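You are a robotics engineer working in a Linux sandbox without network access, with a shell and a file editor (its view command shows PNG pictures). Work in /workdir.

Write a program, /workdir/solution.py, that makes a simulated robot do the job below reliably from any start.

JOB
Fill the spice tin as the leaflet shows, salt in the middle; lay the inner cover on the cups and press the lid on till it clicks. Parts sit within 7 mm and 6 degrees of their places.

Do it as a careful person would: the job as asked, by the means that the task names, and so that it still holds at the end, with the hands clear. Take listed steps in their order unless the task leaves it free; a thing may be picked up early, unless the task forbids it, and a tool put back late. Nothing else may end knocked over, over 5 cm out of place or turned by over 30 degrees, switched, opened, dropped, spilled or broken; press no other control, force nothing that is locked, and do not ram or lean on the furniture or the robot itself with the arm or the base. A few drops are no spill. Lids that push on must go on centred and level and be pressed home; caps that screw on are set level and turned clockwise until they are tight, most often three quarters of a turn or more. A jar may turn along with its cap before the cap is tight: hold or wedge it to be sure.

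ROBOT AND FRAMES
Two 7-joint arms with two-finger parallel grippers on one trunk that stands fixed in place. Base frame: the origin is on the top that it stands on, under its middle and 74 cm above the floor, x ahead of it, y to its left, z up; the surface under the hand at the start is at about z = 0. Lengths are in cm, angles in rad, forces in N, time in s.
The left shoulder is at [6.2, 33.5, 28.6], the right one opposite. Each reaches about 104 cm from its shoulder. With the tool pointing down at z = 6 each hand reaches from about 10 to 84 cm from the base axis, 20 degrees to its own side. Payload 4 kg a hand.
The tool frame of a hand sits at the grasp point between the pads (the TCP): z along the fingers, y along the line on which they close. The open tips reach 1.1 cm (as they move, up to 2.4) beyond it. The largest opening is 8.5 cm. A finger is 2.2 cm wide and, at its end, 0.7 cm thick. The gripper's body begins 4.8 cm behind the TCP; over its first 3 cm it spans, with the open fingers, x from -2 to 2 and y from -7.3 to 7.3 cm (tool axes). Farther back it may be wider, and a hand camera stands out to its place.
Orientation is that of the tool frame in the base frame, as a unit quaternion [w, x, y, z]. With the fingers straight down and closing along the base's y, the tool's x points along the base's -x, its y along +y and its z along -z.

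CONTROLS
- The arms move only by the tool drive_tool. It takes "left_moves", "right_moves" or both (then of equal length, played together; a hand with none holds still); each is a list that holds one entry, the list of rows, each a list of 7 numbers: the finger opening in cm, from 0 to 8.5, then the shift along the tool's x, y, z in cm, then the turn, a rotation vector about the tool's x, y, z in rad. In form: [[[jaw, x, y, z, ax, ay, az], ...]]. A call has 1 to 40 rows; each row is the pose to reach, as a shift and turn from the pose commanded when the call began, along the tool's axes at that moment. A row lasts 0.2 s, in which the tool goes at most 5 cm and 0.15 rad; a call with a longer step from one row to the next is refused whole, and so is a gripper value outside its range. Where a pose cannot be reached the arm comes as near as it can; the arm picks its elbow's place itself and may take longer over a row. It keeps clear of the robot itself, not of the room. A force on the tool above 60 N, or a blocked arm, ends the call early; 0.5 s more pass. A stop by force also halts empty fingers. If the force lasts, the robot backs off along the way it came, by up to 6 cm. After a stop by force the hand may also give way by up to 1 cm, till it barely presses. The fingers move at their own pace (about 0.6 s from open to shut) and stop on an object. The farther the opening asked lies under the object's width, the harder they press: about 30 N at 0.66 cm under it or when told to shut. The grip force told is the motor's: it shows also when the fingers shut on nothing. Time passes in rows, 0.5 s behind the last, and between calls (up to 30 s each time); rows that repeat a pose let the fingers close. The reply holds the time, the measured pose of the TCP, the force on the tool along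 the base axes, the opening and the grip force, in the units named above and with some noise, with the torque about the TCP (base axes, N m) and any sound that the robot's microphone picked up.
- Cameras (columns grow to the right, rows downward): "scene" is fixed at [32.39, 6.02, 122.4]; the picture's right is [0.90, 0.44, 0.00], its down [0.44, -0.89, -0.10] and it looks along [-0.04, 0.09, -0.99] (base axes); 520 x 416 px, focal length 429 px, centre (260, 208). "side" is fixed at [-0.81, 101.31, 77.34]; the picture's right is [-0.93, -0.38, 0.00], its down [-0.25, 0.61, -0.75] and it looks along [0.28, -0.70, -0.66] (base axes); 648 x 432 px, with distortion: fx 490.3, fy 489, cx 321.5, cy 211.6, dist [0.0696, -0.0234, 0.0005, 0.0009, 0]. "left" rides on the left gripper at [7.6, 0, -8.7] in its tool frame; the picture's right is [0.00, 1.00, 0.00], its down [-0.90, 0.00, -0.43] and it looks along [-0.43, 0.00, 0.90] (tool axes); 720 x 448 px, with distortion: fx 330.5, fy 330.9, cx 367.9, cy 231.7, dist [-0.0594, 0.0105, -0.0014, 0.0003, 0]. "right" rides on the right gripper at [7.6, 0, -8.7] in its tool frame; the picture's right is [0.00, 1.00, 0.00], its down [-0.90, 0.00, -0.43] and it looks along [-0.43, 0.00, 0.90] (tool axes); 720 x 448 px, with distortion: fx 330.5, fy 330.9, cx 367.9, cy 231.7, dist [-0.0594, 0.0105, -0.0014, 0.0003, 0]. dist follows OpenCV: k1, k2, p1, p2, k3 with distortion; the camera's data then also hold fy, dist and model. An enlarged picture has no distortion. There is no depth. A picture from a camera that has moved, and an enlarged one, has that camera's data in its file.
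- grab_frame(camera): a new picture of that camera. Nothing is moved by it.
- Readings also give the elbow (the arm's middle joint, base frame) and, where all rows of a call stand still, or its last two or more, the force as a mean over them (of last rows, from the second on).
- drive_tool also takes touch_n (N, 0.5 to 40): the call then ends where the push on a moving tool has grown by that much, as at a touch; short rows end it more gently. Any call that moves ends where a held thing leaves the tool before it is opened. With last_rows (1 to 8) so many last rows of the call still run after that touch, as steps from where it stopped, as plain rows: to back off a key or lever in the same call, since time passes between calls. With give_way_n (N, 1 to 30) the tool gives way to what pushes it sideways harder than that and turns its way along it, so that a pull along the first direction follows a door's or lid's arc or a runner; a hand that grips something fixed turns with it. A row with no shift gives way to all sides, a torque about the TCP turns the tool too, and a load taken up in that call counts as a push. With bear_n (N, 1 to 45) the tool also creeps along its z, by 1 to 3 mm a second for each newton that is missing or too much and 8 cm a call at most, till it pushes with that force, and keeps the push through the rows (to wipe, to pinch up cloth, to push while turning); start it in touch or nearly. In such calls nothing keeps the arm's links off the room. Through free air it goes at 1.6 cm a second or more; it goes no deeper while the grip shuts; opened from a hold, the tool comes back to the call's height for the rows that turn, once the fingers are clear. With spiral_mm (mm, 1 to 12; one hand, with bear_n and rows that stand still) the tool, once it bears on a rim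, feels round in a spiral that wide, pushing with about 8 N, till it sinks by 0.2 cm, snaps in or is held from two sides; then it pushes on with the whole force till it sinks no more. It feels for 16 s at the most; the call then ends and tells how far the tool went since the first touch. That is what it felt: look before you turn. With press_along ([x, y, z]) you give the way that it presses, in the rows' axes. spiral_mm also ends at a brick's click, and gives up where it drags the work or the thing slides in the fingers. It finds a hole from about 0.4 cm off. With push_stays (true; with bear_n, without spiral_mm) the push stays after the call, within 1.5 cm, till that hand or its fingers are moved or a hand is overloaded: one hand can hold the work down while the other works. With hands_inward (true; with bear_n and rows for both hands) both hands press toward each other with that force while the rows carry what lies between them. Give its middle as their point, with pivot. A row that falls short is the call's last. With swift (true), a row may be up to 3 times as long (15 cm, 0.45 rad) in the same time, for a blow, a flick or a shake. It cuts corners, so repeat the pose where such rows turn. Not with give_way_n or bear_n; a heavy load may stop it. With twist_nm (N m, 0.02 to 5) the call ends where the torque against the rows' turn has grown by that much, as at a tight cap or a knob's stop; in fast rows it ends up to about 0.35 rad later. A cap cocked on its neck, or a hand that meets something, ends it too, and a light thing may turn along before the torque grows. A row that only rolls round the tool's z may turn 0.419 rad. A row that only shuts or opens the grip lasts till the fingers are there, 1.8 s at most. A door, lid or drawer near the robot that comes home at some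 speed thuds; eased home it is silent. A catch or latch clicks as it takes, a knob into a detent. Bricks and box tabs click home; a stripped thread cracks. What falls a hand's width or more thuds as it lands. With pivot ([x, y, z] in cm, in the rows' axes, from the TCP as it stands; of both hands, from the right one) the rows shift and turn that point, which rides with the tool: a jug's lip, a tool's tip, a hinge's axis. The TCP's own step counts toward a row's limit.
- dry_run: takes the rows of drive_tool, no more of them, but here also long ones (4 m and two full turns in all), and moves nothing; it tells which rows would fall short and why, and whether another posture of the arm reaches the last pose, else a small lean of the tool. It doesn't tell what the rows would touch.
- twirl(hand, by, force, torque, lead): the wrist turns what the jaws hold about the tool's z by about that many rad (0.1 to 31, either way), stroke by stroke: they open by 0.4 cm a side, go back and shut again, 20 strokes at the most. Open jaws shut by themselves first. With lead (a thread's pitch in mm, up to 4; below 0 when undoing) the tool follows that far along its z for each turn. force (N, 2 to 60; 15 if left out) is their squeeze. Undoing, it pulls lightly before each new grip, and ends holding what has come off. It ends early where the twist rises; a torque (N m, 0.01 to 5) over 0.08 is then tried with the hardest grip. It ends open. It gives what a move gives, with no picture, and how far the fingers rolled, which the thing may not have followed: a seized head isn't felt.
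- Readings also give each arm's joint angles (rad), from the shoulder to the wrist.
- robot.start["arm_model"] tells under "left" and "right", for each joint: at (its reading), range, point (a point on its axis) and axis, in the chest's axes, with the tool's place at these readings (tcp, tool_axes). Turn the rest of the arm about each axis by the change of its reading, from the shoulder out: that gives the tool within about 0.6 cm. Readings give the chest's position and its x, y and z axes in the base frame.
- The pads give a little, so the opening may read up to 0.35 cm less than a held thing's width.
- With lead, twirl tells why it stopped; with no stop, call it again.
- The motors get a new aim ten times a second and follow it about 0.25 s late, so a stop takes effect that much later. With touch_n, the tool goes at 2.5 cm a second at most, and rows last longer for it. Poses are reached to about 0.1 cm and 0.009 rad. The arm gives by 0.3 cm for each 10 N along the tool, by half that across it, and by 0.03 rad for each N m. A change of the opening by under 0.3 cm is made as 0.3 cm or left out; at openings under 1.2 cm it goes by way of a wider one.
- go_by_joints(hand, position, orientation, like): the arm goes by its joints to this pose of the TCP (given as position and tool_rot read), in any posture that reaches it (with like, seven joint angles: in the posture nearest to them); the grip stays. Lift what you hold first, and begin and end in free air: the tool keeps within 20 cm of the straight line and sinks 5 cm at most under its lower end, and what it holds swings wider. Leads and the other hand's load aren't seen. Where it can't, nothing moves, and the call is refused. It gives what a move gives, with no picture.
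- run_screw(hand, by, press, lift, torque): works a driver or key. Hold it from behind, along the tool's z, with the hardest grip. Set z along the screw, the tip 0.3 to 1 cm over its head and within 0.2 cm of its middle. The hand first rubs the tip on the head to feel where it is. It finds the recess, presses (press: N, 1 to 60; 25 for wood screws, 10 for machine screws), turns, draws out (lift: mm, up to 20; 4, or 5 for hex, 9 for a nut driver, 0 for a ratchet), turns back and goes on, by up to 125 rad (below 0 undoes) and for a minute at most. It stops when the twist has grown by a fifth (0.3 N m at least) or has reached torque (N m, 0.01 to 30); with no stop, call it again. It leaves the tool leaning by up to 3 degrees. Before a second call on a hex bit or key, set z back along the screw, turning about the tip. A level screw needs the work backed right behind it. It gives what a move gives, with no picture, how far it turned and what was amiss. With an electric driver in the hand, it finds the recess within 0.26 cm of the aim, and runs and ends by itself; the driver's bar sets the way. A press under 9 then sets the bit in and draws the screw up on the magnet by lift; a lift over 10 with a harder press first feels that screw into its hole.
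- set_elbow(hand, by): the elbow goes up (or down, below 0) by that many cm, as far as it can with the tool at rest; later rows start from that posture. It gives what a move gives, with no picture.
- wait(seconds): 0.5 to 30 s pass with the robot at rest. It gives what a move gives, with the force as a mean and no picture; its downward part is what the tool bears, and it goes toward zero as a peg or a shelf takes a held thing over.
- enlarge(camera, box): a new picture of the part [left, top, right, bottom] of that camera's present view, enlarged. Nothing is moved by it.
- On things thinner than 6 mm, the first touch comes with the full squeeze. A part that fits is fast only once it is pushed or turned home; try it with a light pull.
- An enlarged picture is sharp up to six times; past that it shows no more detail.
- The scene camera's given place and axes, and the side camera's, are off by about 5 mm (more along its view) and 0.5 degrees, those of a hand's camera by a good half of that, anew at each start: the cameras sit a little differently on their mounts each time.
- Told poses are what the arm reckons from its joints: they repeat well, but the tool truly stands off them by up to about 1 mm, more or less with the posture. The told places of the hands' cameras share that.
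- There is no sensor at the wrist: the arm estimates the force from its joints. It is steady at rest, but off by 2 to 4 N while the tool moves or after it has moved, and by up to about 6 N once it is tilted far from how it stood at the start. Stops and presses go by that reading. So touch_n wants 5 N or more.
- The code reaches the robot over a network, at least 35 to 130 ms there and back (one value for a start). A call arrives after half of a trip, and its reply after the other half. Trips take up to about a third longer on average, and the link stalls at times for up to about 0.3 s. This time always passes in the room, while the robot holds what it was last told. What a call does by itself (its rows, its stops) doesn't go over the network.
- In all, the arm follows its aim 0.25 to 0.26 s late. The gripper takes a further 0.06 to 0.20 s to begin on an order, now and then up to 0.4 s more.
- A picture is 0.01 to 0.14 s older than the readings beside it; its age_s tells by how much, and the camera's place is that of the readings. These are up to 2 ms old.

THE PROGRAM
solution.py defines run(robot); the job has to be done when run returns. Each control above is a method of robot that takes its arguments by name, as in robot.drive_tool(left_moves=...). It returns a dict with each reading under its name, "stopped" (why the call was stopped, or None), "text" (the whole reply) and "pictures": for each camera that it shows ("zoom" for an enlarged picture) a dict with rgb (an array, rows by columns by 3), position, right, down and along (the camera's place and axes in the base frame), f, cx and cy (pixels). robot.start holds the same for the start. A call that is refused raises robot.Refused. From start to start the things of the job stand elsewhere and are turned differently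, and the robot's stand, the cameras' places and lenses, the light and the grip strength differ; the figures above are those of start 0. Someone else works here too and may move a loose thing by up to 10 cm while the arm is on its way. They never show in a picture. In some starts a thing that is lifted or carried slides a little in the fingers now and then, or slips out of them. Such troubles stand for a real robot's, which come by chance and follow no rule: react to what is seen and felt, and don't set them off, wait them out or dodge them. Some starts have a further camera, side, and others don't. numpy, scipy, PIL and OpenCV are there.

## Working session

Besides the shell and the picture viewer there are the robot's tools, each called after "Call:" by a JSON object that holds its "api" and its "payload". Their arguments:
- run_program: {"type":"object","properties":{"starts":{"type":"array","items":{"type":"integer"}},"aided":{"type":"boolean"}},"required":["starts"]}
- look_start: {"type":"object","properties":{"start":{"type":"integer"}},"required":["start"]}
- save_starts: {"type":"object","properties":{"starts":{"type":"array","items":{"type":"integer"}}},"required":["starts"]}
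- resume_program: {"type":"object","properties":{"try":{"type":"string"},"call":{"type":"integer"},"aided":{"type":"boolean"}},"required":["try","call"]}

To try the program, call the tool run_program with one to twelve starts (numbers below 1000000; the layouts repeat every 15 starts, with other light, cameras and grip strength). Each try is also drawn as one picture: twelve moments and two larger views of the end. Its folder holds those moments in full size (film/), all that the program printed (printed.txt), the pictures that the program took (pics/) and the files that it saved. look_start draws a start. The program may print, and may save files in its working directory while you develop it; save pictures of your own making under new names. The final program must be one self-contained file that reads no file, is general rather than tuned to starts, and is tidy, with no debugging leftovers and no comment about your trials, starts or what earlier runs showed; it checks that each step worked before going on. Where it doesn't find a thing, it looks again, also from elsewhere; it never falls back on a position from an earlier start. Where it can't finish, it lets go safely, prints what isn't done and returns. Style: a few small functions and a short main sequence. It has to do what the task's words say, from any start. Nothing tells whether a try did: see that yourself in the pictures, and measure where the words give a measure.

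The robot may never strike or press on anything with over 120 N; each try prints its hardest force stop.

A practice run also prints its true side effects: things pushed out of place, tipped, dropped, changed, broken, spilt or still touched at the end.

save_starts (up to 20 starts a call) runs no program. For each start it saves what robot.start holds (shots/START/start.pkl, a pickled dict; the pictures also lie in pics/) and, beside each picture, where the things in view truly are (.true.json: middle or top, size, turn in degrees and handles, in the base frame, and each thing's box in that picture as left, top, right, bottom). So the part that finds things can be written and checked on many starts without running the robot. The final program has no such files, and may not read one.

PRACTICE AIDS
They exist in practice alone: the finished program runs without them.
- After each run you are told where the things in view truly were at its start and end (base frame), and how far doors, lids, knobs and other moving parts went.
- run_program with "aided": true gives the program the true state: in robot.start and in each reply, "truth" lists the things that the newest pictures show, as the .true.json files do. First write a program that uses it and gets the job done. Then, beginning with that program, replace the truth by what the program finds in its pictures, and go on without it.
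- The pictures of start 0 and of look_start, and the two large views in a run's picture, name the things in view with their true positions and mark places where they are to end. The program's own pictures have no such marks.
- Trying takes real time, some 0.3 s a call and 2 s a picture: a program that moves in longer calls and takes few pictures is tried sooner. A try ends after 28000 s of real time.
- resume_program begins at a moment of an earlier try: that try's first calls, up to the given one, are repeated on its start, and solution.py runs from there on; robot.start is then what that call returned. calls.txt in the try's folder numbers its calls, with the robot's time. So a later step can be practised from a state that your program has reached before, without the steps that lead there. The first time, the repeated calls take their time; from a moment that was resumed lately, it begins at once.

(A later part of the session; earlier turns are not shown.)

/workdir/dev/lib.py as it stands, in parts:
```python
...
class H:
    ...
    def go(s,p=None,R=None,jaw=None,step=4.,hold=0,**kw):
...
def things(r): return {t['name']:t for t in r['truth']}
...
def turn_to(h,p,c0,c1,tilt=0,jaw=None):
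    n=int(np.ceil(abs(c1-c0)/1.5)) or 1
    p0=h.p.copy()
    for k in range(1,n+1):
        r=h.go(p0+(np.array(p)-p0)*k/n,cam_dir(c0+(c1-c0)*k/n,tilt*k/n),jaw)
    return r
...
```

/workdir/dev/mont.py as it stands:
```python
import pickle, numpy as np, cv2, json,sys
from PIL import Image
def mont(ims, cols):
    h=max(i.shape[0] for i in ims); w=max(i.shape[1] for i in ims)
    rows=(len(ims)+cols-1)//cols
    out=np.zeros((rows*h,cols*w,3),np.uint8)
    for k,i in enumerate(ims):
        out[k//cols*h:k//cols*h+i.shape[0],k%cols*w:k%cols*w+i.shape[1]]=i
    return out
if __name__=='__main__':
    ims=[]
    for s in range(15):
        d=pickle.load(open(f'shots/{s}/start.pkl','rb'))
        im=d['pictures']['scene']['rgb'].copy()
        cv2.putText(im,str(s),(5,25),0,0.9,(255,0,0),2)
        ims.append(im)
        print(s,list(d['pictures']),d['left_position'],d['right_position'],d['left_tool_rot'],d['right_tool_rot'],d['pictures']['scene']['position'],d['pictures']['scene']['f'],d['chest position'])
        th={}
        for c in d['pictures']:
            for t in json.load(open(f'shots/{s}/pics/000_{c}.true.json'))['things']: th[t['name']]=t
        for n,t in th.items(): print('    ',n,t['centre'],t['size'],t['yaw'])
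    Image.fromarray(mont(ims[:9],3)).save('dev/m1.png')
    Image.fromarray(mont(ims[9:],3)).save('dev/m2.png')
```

View /workdir/runs/004_start0/film.png

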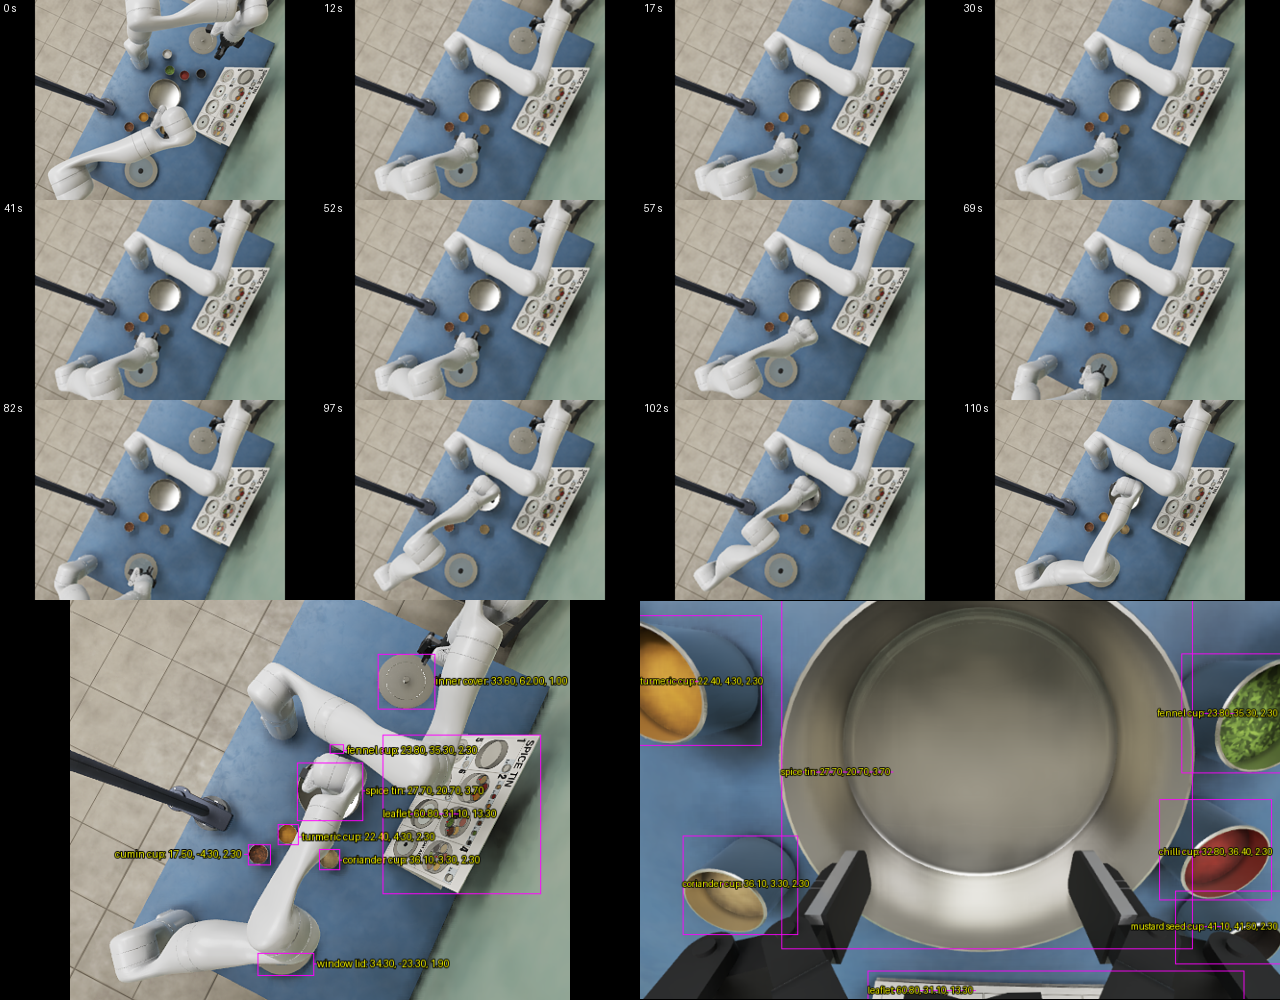

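View /workdir/runs/004_start0/pics/075_right.png

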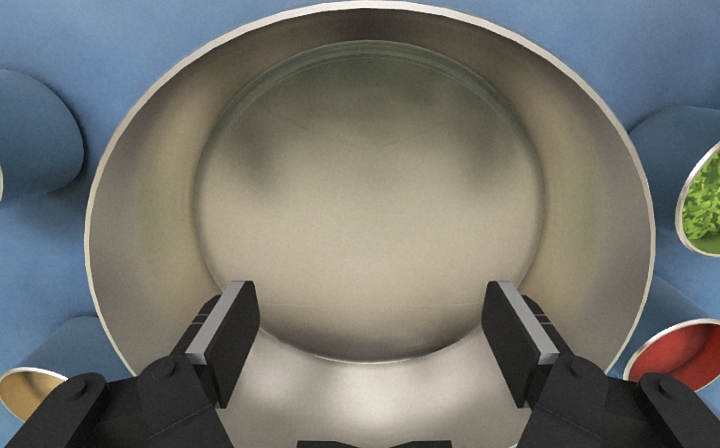

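```bash
cd /workdir; head -8 runs/004_start0/printed.txt
```

```text
go left [40.79 50.94 32.59] -> [40.79, 50.97, 32.62] w 8.53 gf 0.0 F [0.7, -0.4, -0.7] stop None t 1.9
go left [40. 55. 30.] -> [39.99, 55.03, 30.0] w 8.53 gf 0.0 F [-1.9, -1.3, 1.9] stop None t 3.6
go right [33. -8. 20.] -> [32.98, -8.06, 20.05] w 8.53 gf 0.1 F [-2.1, -0.5, -0.3] stop None t 5.4
go right [33. -7. 20.] -> [32.99, -7.0, 20.0] w 0.0 gf 24.0 F [-0.9, -1.4, -1.1] stop None t 6.6
go right [33.  -7.   3.5] -> [33.02, -7.05, 3.54] w 0.0 gf 24.6 F [0.6, -0.8, -0.4] stop None t 8.4
go right [33. -7.  0.] -> [33.03, -7.01, 2.41] w 0.0 gf 24.4 F [-1.1, 0.1, 0.0] stop stopped in row 15 (right hand): the force on the tool changed by as much as was asked; the commanded pose now lies on the row's line, as far along as the tool got t 11.9
TOUCH table 0 [33.03, -7.01, 2.41] [-1.1, 0.1, 0.0] 0.0
   rest [33.03, -7.01, 2.42] [-1.0, 0.3, -0.2]
```

```bash
cd /workdir; cat > solution.py <<'E'
import sys; sys.path.insert(0,'/workdir/dev')
from lib import *
def run(robot):
    L=H(robot,'left'); R=H(robot,'right')
    T=things(robot.start)
    turn_to(L,[25,68,30],np.pi,np.pi/2)
    R.go([33,-8,20])
    robot.enlarge(camera='scene',box=[325,130,495,305])
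    x,y,_=T['coriander cup']['centre']
    turn_to(R,[x,y,12],np.pi,np.pi/2,jaw=2.5)
    robot.grab_frame(camera='right')
    R.go([x,y,3.35+2.35],step=2)
    robot.grab_frame(camera='right')
    for j in (3.0,3.4,3.8,4.2,4.6):
        R.go(jaw=j,hold=3)
    robot.grab_frame(camera='right')
    R.go([x,y,8],step=1)
    r=robot.grab_frame(camera='right'); print(things(r)['coriander cup'])
    robot.enlarge(camera='side',box=[290,100,380,190])
    R.go([x,y,16],step=2)
    r=robot.grab_frame(camera='right'); print(things(r)['coriander cup'])
    R.go([x,y,3.35+2.35],step=1)
    R.go(jaw=2.5,hold=3)
    R.go([x,y,12])
    R.go(jaw=7.5,hold=3)
    R.go([x,y,3.6+1.98],step=2)
    for j in (6.4,6.0,5.6,5.0):
        R.go(jaw=j,hold=3)
    r=robot.grab_frame(camera='right'); print(things(r)['coriander cup'])
    R.go([x,y,16],step=2)
    r=robot.grab_frame(camera='right'); print(things(r)['coriander cup'])
    X,Y,_=T['spice tin']['centre']
    R.go([X,Y,16],step=3)
    r=robot.grab_frame(camera='right'); print(things(r)['coriander cup'])
    R.go([X,Y,5.0+1.98],step=2)
    r=robot.grab_frame(camera='right'); print(things(r)['coriander cup'])
    r=R.go(jaw=6.2,hold=3); print(r['text'])
    r=robot.grab_frame(camera='right'); print(things(r)['coriander cup'])
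    R.go([X,Y,20],step=2)
    r=robot.grab_frame(camera='right'); print(things(r)['coriander cup'])
E
```

```text
(no output)
```

Call:
{"api": "run_program", "payload": {"starts": [0], "aided": true}}

```text
start 0: the program ran to its end; ended at 47 s after 40 calls; force stops 0; side effects: none; picture: runs/005_start0/film.png
truly, at the start (base frame, cm): spice tin middle [27.7, 20.7, 3.7], turned -94.0 degrees; salt cup middle [18.2, 43.4, 2.3], turned -93.0 degrees; turmeric cup middle [22.4, 4.3, 2.3], turned -98.0 degrees; chilli cup middle [32.8, 36.4, 2.3], turned -85.0 degrees; coriander cup middle [36.1, 3.3, 2.3], turned -89.0 degrees; mustard seed cup middle [41.1, 41.5, 2.3], turned -110.0 degrees; fennel cup middle [23.8, 35.3, 2.3], turned -83.0 degrees; cumin cup middle [17.5, -4.3, 2.3], turned -95.0 degrees; inner cover middle [33.6, 62.0, 1.0], turned -77.0 degrees; window lid middle [34.3, -23.3, 1.9], turned -109.0 degrees; leaflet middle [60.8, 31.1, 13.3], turned -93.0 degrees
truly, at the end (base frame, cm): spice tin middle [27.7, 20.7, 3.7], turned -94.0 degrees; salt cup middle [18.2, 43.4, 2.3], turned -93.0 degrees; turmeric cup middle [22.4, 4.3, 2.3], turned -98.0 degrees; chilli cup middle [32.8, 36.4, 2.3], turned -85.0 degrees; coriander cup middle [27.7, 20.8, 2.7], turned -88.0 degrees; mustard seed cup middle [41.1, 41.5, 2.3], turned -110.0 degrees; fennel cup middle [23.8, 35.3, 2.3], turned -83.0 degrees; cumin cup middle [17.5, -4.3, 2.3], turned -95.0 degrees; inner cover middle [33.6, 62.0, 1.0], turned -77.0 degrees; window lid middle [34.3, -23.3, 1.9], turned -109.0 degrees; leaflet middle [60.8, 31.1, 13.3], turned -93.0 degrees
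 stop None t 33.0
go right [36.1   3.3   5.58] -> [36.06, 3.31, 5.64] w 6.08 gf 0.3 F [0.3, -0.2, 0.1] stop None t 34.6
go right [36.1   3.3   5.58] -> [36.06, 3.31, 5.64] w 5.67 gf 1.0 F [0.2, -0.2, 0.2] stop None t 36.1
go right [36.1   3.3   5.58] -> [36.06, 3.31, 5.65] w 5.67 gf 27.9 F [0.1, -0.3, 0.4] stop None t 37.7
{'name': 'coriander cup', 'centre': [36.1, 3.3, 2.3], 'size': [5.7, 5.7, 4.5], 'yaw': -88.0, 'tilt': 0, 'foot_top_z': [0.0, 4.5]}
go right [36.1  3.3 16. ] -> [36.06, 3.26, 16.01] w 5.67 gf 28.6 F [-0.7, 0.3, -2.1] stop None t 39.5
{'name': 'coriander cup', 'centre': [36.1, 3.3, 12.6], 'size': [5.7, 5.7, 4.5], 'yaw': -88.0, 'tilt': 0, 'foot_top_z': [10.4, 14.9]}
go right [27.7 20.7 16. ] -> [27.69, 20.72, 16.02] w 5.67 gf 28.3 F [0.2, -1.2, -0.1] stop None t 41.6
{'name': 'coriander cup', 'centre': [27.7, 20.8, 12.6], 'size': [5.7, 5.7, 4.5], 'yaw': -89.0, 'tilt': 0, 'foot_top_z': [10.4, 14.9]}
go right [27.7  20.7   6.98] -> [27.72, 20.64, 7.01] w 5.67 gf 28.7 F [-1.7, -0.3, -0.9] stop None t 43.2
{'name': 'coriander cup', 'centre': [27.7, 20.7, 3.6], 'size': [5.7, 5.7, 4.5], 'yaw': -89.0, 'tilt': 0, 'foot_top_z': [1.3, 5.9]}
go right [27.7  20.7   6.98] -> [27.7, 20.68, 7.04] w 6.21 gf 0.1 F [-2.2, -0.7, -1.5] stop None t 44.8
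clock: 44.8
left_position: [24.95, 67.98, 29.93]
left_tool_rot: [0.001, 0.706, 0.708, -0.001]
left_wrist_force: [-0.9, -2.1, 0.8]
left_mean force: [-0.87, -2.08, 0.74]
left_wrist_torque: [0.13, -0.17, 0.13]
left_grip_width: 8.53
left_finger_force: 0.0
left_joint angles: [-0.597, 0.251, 0.62, 1.634, -0.152, 1.309, -0.33]
left_elbow: [14.6, 39.59, 69.19]
right_position: [27.7, 20.68, 7.04]
right_tool_rot: [0.0, 0.707, 0.707, 0.001]
right_wrist_force: [-2.2, -0.7, -1.5]
right_mean force: [-2.06, -0.59, -1.33]
right_wrist_torque: [-0.04, -0.19, -0.06]
right_grip_width: 6.21
right_finger_force: 0.1
right_joint angles: [1.342, 0.874, 0.302, 1.321, -0.276, 0.986, 0.579]
right_elbow: [13.91, -1.59, 55.4]
right joints allow a turn about the tool's z of: [4.189, -3.316]
chest position: [0.0, 0.01, 28.58]
chest axes: [[1.0, 0.0, 0.0], [0.0, 1.0, 0.0], [0.0, 0.0, 1.0]]
{'name': 'coriander cup', 'centre': [27.7, 20.8, 2.7], 'size': [5.7, 5.7, 4.5], 'yaw': -88.0, 'tilt': 0, 'foot_top_z': [0.4, 4.9]}
go right [27.7 20.7 20. ] -> [27.7, 20.66, 20.07] w 6.21 gf 0.1 F [0.2, 0.0, -1.2] stop None t 46.9
{'name': 'coriander cup', 'centre': [27.7, 20.8, 2.7], 'size': [5.7, 5.7, 4.5], 'yaw': -88.0, 'tilt': 0, 'foot_top_z': [0.4, 4.9]}
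```

```bash
cd /workdir; cat > dev/m.py <<'E'
import sys,glob; sys.path.insert(0,'/workdir/dev')
from mont import *
# usage: m.py out cols scale files...
out,cols,sc=sys.argv[1],int(sys.argv[2]),float(sys.argv[3])
ims=[]
for x in sys.argv[4:]:
    i=np.array(Image.open(x).convert('RGB')); i=cv2.resize(i,None,fx=sc,fy=sc,interpolation=cv2.INTER_AREA if sc<1 else cv2.INTER_CUBIC)
    cv2.putText(i,'/'.join(x.split('/')[-3::2]).replace('.png',''),(4,14),0,0.45,(255,0,0),1); ims.append(i)
Image.fromarray(mont(ims,cols)).save(out)
E
d=$(ls -d runs/* | tail -1); cat $d/printed.txt; python3 dev/m.py dev/m1.png 3 0.8 $(ls $d/pics/*.png | grep -v 000_)
```

```text
go left [33.29 57.44 32.59] -> [33.21, 57.44, 32.55] w 8.53 gf 0.0 F [1.1, 0.7, -1.0] stop None t 1.9
go left [25. 68. 30.] -> [24.95, 67.99, 29.93] w 8.53 gf 0.0 F [-0.8, -2.1, 0.8] stop None t 3.8
go right [33. -8. 20.] -> [32.97, -8.09, 20.06] w 8.53 gf 0.0 F [-1.2, -1.2, -0.4] stop None t 5.6
go right [34.55 -2.35 16.  ] -> [34.48, -2.36, 16.01] w 2.43 gf 0.1 F [-1.1, -0.8, -0.4] stop None t 7.4
go right [36.1  3.3 12. ] -> [36.14, 3.31, 12.02] w 2.43 gf 0.1 F [-1.5, -1.3, -0.4] stop None t 9.3
go right [36.1  3.3  5.7] -> [36.12, 3.29, 5.96] w 2.4 gf 0.1 F [-1.8, -1.4, 5.5] stop None t 10.7
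go right [36.1  3.3  5.7] -> [36.11, 3.27, 5.97] w 3.0 gf 0.2 F [-1.2, -0.6, -0.1] stop None t 12.8
go right [36.1  3.3  5.7] -> [36.11, 3.27, 5.96] w 3.43 gf 0.0 F [-1.3, -0.6, -0.3] stop None t 14.3
go right [36.1  3.3  5.7] -> [36.11, 3.27, 6.01] w 3.4 gf 0.1 F [-1.1, -0.7, 0.7] stop None t 16.2
go right [36.1  3.3  5.7] -> [36.12, 3.27, 5.98] w 4.35 gf 0.1 F [-1.2, -0.3, 1.0] stop None t 18.2
go right [36.1  3.3  5.7] -> [36.14, 3.31, 6.11] w 4.29 gf 0.1 F [-1.3, -1.4, 2.7] stop None t 19.8
go right [36.1  3.3  8. ] -> [36.07, 3.3, 8.06] w 4.24 gf 0.1 F [0.1, -1.0, -1.6] stop None t 21.0
{'name': 'coriander cup', 'centre': [36.1, 3.3, 4.1], 'size': [5.7, 5.7, 4.5], 'yaw': -89.0, 'tilt': 0, 'foot_top_z': [1.9, 6.4]}
go right [36.1  3.3 16. ] -> [36.06, 3.27, 16.03] w 4.24 gf 0.0 F [0.2, -0.2, -2.1] stop None t 22.5
{'name': 'coriander cup', 'centre': [36.1, 3.2, 12.1], 'size': [5.7, 5.7, 4.5], 'yaw': -89.0, 'tilt': 0, 'foot_top_z': [9.9, 14.4]}
go right [36.1  3.3  5.7] -> [36.07, 3.33, 6.12] w 4.32 gf 0.0 F [-2.3, -0.9, 7.7] stop None t 25.4
go right [36.1  3.3  5.7] -> [36.03, 3.4, 6.29] w 2.48 gf 1.7 F [-3.0, -0.3, 10.0] stop None t 27.3
go right [36.1  3.3 12. ] -> [36.1, 3.32, 12.03] w 2.43 gf 0.0 F [-1.1, -0.6, -2.0] stop None t 28.3
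go right [36.1  3.3 12. ] -> [36.09, 3.34, 12.0] w 7.56 gf 0.2 F [-1.0, -0.9, -2.1] stop None t 30.1
go right [36.1   3.3   5.58] -> [36.07, 3.3, 5.54] w 7.56 gf 0.2 F [-0.1, -0.5, 0.6] stop None t 31.4
go right [36.1   3.3   5.58] -> [36.06, 3.3, 5.64] w 6.48 gf 0.0 F [0.1, -0.1, 0.0] stop None t 33.0
go right [36.1   3.3   5.58] -> [36.06, 3.31, 5.64] w 6.08 gf 0.3 F [0.3, -0.2, 0.1] stop None t 34.6
go right [36.1   3.3   5.58] -> [36.06, 3.31, 5.64] w 5.67 gf 1.0 F [0.2, -0.2, 0.2] stop None t 36.1
go right [36.1   3.3   5.58] -> [36.06, 3.31, 5.65] w 5.67 gf 27.9 F [0.1, -0.3, 0.4] stop None t 37.7
{'name': 'coriander cup', 'centre': [36.1, 3.3, 2.3], 'size': [5.7, 5.7, 4.5], 'yaw': -88.0, 'tilt': 0, 'foot_top_z': [0.0, 4.5]}
go right [36.1  3.3 16. ] -> [36.06, 3.26, 16.01] w 5.67 gf 28.6 F [-0.7, 0.3, -2.1] stop None t 39.5
{'name': 'coriander cup', 'centre': [36.1, 3.3, 12.6], 'size': [5.7, 5.7, 4.5], 'yaw': -88.0, 'tilt': 0, 'foot_top_z': [10.4, 14.9]}
go right [27.7 20.7 16. ] -> [27.69, 20.72, 16.02] w 5.67 gf 28.3 F [0.2, -1.2, -0.1] stop None t 41.6
{'name': 'coriander cup', 'centre': [27.7, 20.8, 12.6], 'size': [5.7, 5.7, 4.5], 'yaw': -89.0, 'tilt': 0, 'foot_top_z': [10.4, 14.9]}
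go right [27.7  20.7   6.98] -> [27.72, 20.64, 7.01] w 5.67 gf 28.7 F [-1.7, -0.3, -0.9] stop None t 43.2
{'name': 'coriander cup', 'centre': [27.7, 20.7, 3.6], 'size': [5.7, 5.7, 4.5], 'yaw': -89.0, 'tilt': 0, 'foot_top_z': [1.3, 5.9]}
go right [27.7  20.7   6.98] -> [27.7, 20.68, 7.04] w 6.21 gf 0.1 F [-2.2, -0.7, -1.5] stop None t 44.8
clock: 44.8
left_position: [24.95, 67.98, 29.93]
left_tool_rot: [0.001, 0.706, 0.708, -0.001]
left_wrist_force: [-0.9, -2.1, 0.8]
left_mean force: [-0.87, -2.08, 0.74]
left_wrist_torque: [0.13, -0.17, 0.13]
left_grip_width: 8.53
left_finger_force: 0.0
left_joint angles: [-0.597, 0.251, 0.62, 1.634, -0.152, 1.309, -0.33]
left_elbow: [14.6, 39.59, 69.19]
right_position: [27.7, 20.68, 7.04]
right_tool_rot: [0.0, 0.707, 0.707, 0.001]
right_wrist_force: [-2.2, -0.7, -1.5]
right_mean force: [-2.06, -0.59, -1.33]
right_wrist_torque: [-0.04, -0.19, -0.06]
right_grip_width: 6.21
right_finger_force: 0.1
right_joint angles: [1.342, 0.874, 0.302, 1.321, -0.276, 0.986, 0.579]
right_elbow: [13.91, -1.59, 55.4]
right joints allow a turn about the tool's z of: [4.189, -3.316]
chest position: [0.0, 0.01, 28.58]
chest axes: [[1.0, 0.0, 0.0], [0.0, 1.0, 0.0], [0.0, 0.0, 1.0]]
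{'name': 'coriander cup', 'centre': [27.7, 20.8, 2.7], 'size': [5.7, 5.7, 4.5], 'yaw': -88.0, 'tilt': 0, 'foot_top_z': [0.4, 4.9]}
go right [27.7 20.7 20. ] -> [27.7, 20.66, 20.07] w 6.21 gf 0.1 F [0.2, 0.0, -1.2] stop None t 46.9
{'name': 'coriander cup', 'centre': [27.7, 20.8, 2.7], 'size': [5.7, 5.7, 4.5], 'yaw': -88.0, 'tilt': 0, 'foot_top_z': [0.4, 4.9]}
```

View /workdir/dev/m1.png

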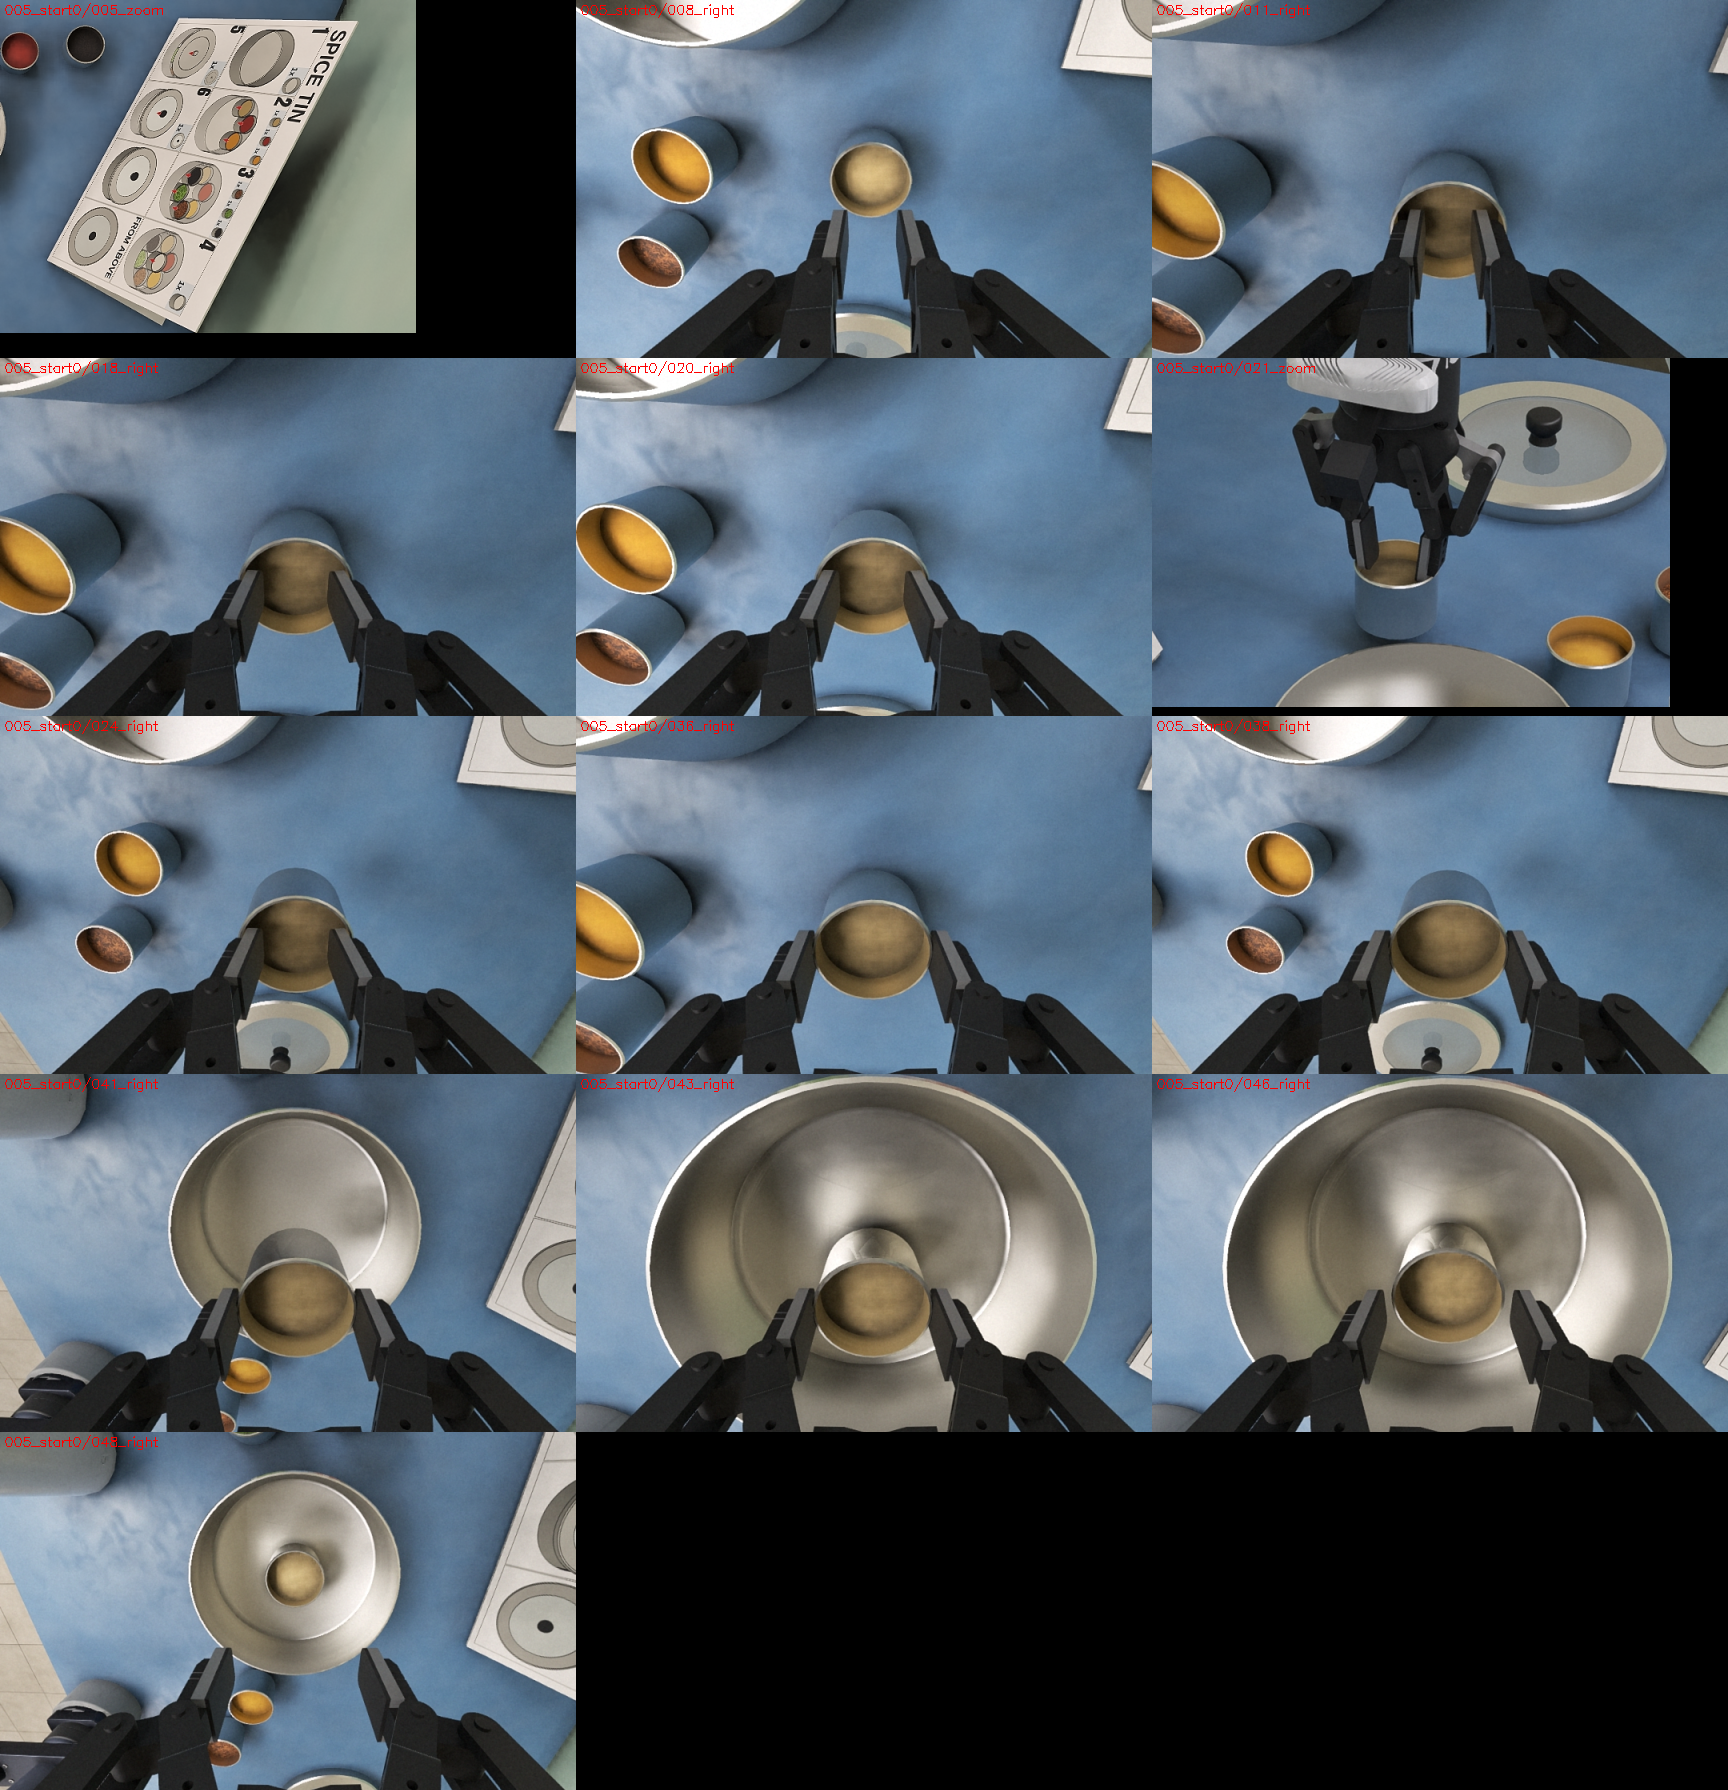

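```bash
cd /workdir; cat > dev/vis0.py <<'E'
import pickle, numpy as np, cv2, json
from PIL import Image
from mont import mont
def project(pic,P):
    d=np.asarray(P,float)-pic['position']
    z=d@pic['along']; zz=np.maximum(z,1e-3); x=d@pic['right']/zz; y=d@pic['down']/zz
    k1,k2,p1,p2,k3=pic.get('dist',np.zeros(5))
    r2=np.minimum(x*x+y*y,4); g=1+r2*(k1+r2*(k2+r2*k3))
    u=pic['f']*(x*g+2*p1*x*y+p2*(r2+2*x*x))+pic['cx']
    v=pic.get('fy',pic['f'])*(y*g+p1*(r2+2*y*y)+2*p2*x*y)+pic['cy']
    return np.stack([u,v],-1)
def sample(pic,P):
    uv=project(pic,P).astype(np.float32)
    return cv2.remap(pic['rgb'],uv[...,0],uv[...,1],cv2.INTER_LINEAR)
def load(s):
    d=pickle.load(open(f'/workdir/shots/{s}/start.pkl','rb')); th={}
    for c in d['pictures']:
        for t in json.load(open(f'/workdir/shots/{s}/pics/000_{c}.true.json'))['things']: th[t['name']]=t
    return d,th
if __name__=='__main__':
    ims=[];tabs=[]
    for s in range(15):
        d,th=load(s); L=th['leaflet']; a=np.radians(L['yaw']); ex=np.array([np.cos(a),np.sin(a),0]); ey=np.array([-np.sin(a),np.cos(a),0])
        up=ey*19.3+[0,0,26.5]; n=np.linalg.norm(up); up/=n
        u,v=np.meshgrid(np.arange(-22,22,.1),np.arange(17.5,-17.5,-.1))
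        P=np.array(L['centre'])+u[...,None]*ex+v[...,None]*up
        ims.append(sample(d['pictures']['scene' if s not in (0,5,6,11,14,1,12) else 'side'],P))
        X,Y=np.meshgrid(np.arange(110,-40,-.4),np.arange(110,-70,-.4),indexing='ij')
        P=np.stack([X,Y,0*X],-1); angs=[]
        for c in d['pictures']:
            im=sample(d['pictures'][c],P).astype(np.float32)
            valid=cv2.erode((im.sum(-1)>0).astype(np.uint8),np.ones((9,9)))
            b=cv2.GaussianBlur(np.log(im[...,2]+10)-np.log(im[...,0]+10),(0,0),2)
            gx,gy=np.gradient(b); m=np.hypot(gx,gy)*valid; ang=np.degrees(np.arctan2(gy,gx))%90
            h,_=np.histogram(ang,180,(0,90),weights=m**2); 
            from scipy.ndimage import gaussian_filter1d
            h=gaussian_filter1d(h,1.5,mode='wrap'); angs.append((np.argmax(h)*.5+.25+45)%90-45)
        print(s,'tin',th['spice tin']['yaw']+90,'leaflet',L['yaw']+90,'table',angs)
    Image.fromarray(mont(ims,4)).save('/workdir/dev/m1.png')
E
cd dev; python3 vis0.py
```

```text
0 tin -4.0 leaflet -3.0 table [np.float64(-0.75), np.float64(-3.75), np.float64(-0.25), np.float64(-0.25)]
1 tin 2.0 leaflet -11.0 table [np.float64(-0.25), np.float64(-0.25), np.float64(0.25), np.float64(-0.25)]
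2 tin -7.0 leaflet -7.0 table [np.float64(0.75), np.float64(-0.25), np.float64(-0.25), np.float64(-0.25)]
3 tin 7.0 leaflet 9.0 table [np.float64(0.25), np.float64(9.75), np.float64(9.25), np.float64(-0.25)]
4 tin 1.0 leaflet 8.0 table [np.float64(1.25), np.float64(1.75), np.float64(-0.25), np.float64(0.25)]
5 tin -47.0 leaflet -49.0 table [np.float64(44.25), np.float64(-44.75), np.float64(44.75), np.float64(44.75)]
6 tin -2.0 leaflet -1.0 table [np.float64(-0.75), np.float64(-0.75), np.float64(-0.25), np.float64(-0.25)]
7 tin -2.0 leaflet -5.0 table [np.float64(-0.25), np.float64(-4.25), np.float64(0.25), np.float64(0.25)]
8 tin -1.0 leaflet -2.0 table [np.float64(-0.25), np.float64(-1.25), np.float64(-0.25), np.float64(-0.25)]
9 tin -2.0 leaflet 12.0 table [np.float64(0.25), np.float64(-0.25), np.float64(12.25), np.float64(0.25)]
10 tin 3.0 leaflet -1.0 table [np.float64(-0.75), np.float64(-0.25), np.float64(-0.25), np.float64(-0.25)]
11 tin 3.0 leaflet 0.0 table [np.float64(-0.25), np.float64(0.25), np.float64(0.25), np.float64(-0.25)]
12 tin 2.0 leaflet 12.0 table [np.float64(0.25), np.float64(-43.25), np.float64(-0.25), np.float64(-0.25)]
13 tin -1.0 leaflet -7.0 table [np.float64(-0.25), np.float64(-5.75), np.float64(0.25), np.float64(-0.25)]
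14 tin -1.0 leaflet -1.0 table [np.float64(-0.25), np.float64(-0.75), np.float64(-0.25), np.float64(-0.25)]
```

View /workdir/dev/m1.png

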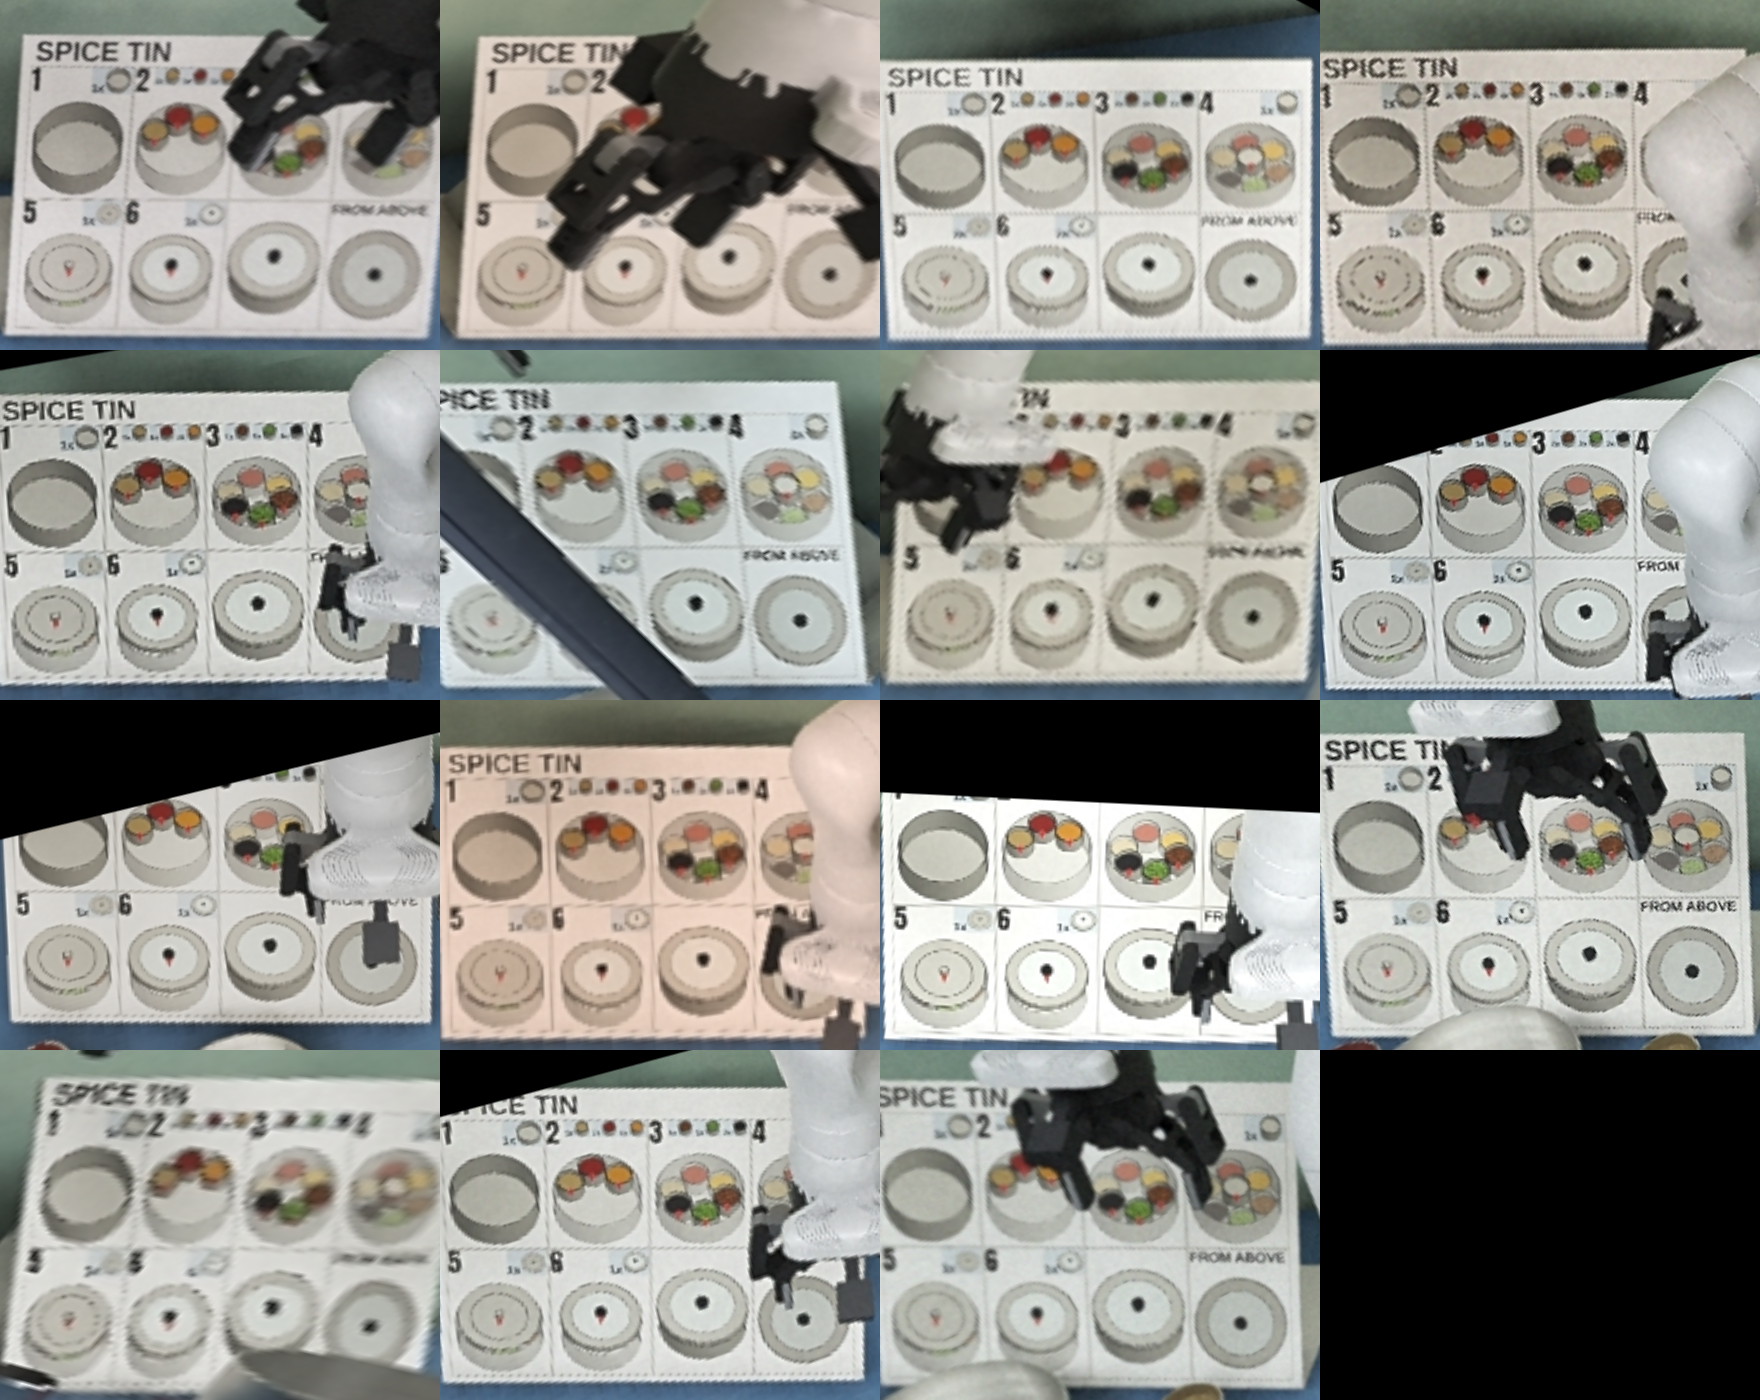

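Call:
{"api": "look_start", "payload": {"start": 5}}

```text
clock: 0.0
left_position: [44.37, 48.88, 33.68]
left_tool_rot: [0.0, 0.0, 1.0, 0.0]
left_wrist_force: [0.0, 0.0, 0.0]
left_wrist_torque: [0.0, 0.0, 0.0]
left_grip_width: 8.51
left_finger_force: 0.0
left_joint angles: [0.236, 0.309, 0.874, 1.492, -0.237, 1.452, -2.498]
left_elbow: [18.99, 30.7, 68.49]
right_position: [37.43, 3.47, 35.75]
right_tool_rot: [-0.001, 0.0, 1.0, 0.0]
right_wrist_force: [0.0, 0.0, 0.0]
right_wrist_torque: [0.0, 0.0, 0.0]
right_grip_width: 8.51
right_finger_force: 0.1
right_joint angles: [0.869, 0.408, 0.021, 1.178, -0.009, 1.557, 2.292]
right_elbow: [17.2, -20.62, 67.21]
chest position: [-0.01, -0.0, 28.58]
chest axes: [[1.0, 0.0, 0.0], [0.0, 1.0, 0.0], [0.0, 0.0, 1.0]]
pictures: runs/006_start5/pics/000_scene.png, runs/006_start5/pics/000_right.png, runs/006_start5/pics/000_left.png, runs/006_start5/pics/000_side.png
```

```bash
cd /workdir; python3 dev/m.py dev/m1.png 2 1.3 shots/5/pics/000_{scene,side,left,right}.png; cat shots/5/pics/000_side.json; python3 -c "
import pickle
for s in (0,3,5,8,13): 
    d=pickle.load(open(f'shots/{s}/start.pkl','rb')); print(d['left_joint angles'],d['right_joint angles'],d['pictures']['left']['f'],d['pictures']['left']['dist'],d['pictures']['right']['f'],d['pictures']['left']['rgb'].shape)"
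```

```text
{"position": [-102.91, -14.55, 87.73], "right": [0.2447, -0.9696, 0.0], "down": [-0.5348, -0.135, -0.8341], "along": [0.8088, 0.2041, -0.5516], "f": 583.0, "cx": 321.5, "cy": 211.6, "fy": 581.5, "dist": [0.0696, -0.0234, 0.0005, 0.0009, 0], "model": "radial", "age_s": 0.072}[0.318, 0.202, 0.869, 1.552, -0.155, 1.459, -2.587] [0.916, 0.473, 0.007, 1.068, -0.003, 1.6, 2.232] 330.5 [-0.0594  0.0105 -0.0014  0.0003  0.    ] 330.5 (448, 720, 3)
[-0.274, 0.454, 0.443, 1.482, -0.199, 1.251, -2.4] [0.843, 0.44, -0.023, 1.403, 0.01, 1.299, 2.276] 330.5 [-0.0594  0.0105 -0.0014  0.0003  0.    ] 330.5 (448, 720, 3)
[0.236, 0.309, 0.874, 1.492, -0.237, 1.452, -2.498] [0.869, 0.408, 0.021, 1.178, -0.009, 1.557, 2.292] 330.5 [-0.0594  0.0105 -0.0014  0.0003  0.    ] 330.5 (448, 720, 3)
[-0.387, 0.41, 0.396, 1.405, -0.159, 1.356, -2.351] [0.915, 0.473, 0.009, 1.07, -0.003, 1.599, 2.234] 330.5 [-0.0594  0.0105 -0.0014  0.0003  0.    ] 330.5 (448, 720, 3)
[-0.464, 0.433, 0.283, 1.503, -0.124, 1.225, -2.377] [0.81, 0.379, -0.007, 1.408, 0.005, 1.356, 2.332] 330.5 [-0.0594  0.0105 -0.0014  0.0003  0.    ] 330.5 (448, 720, 3)
```

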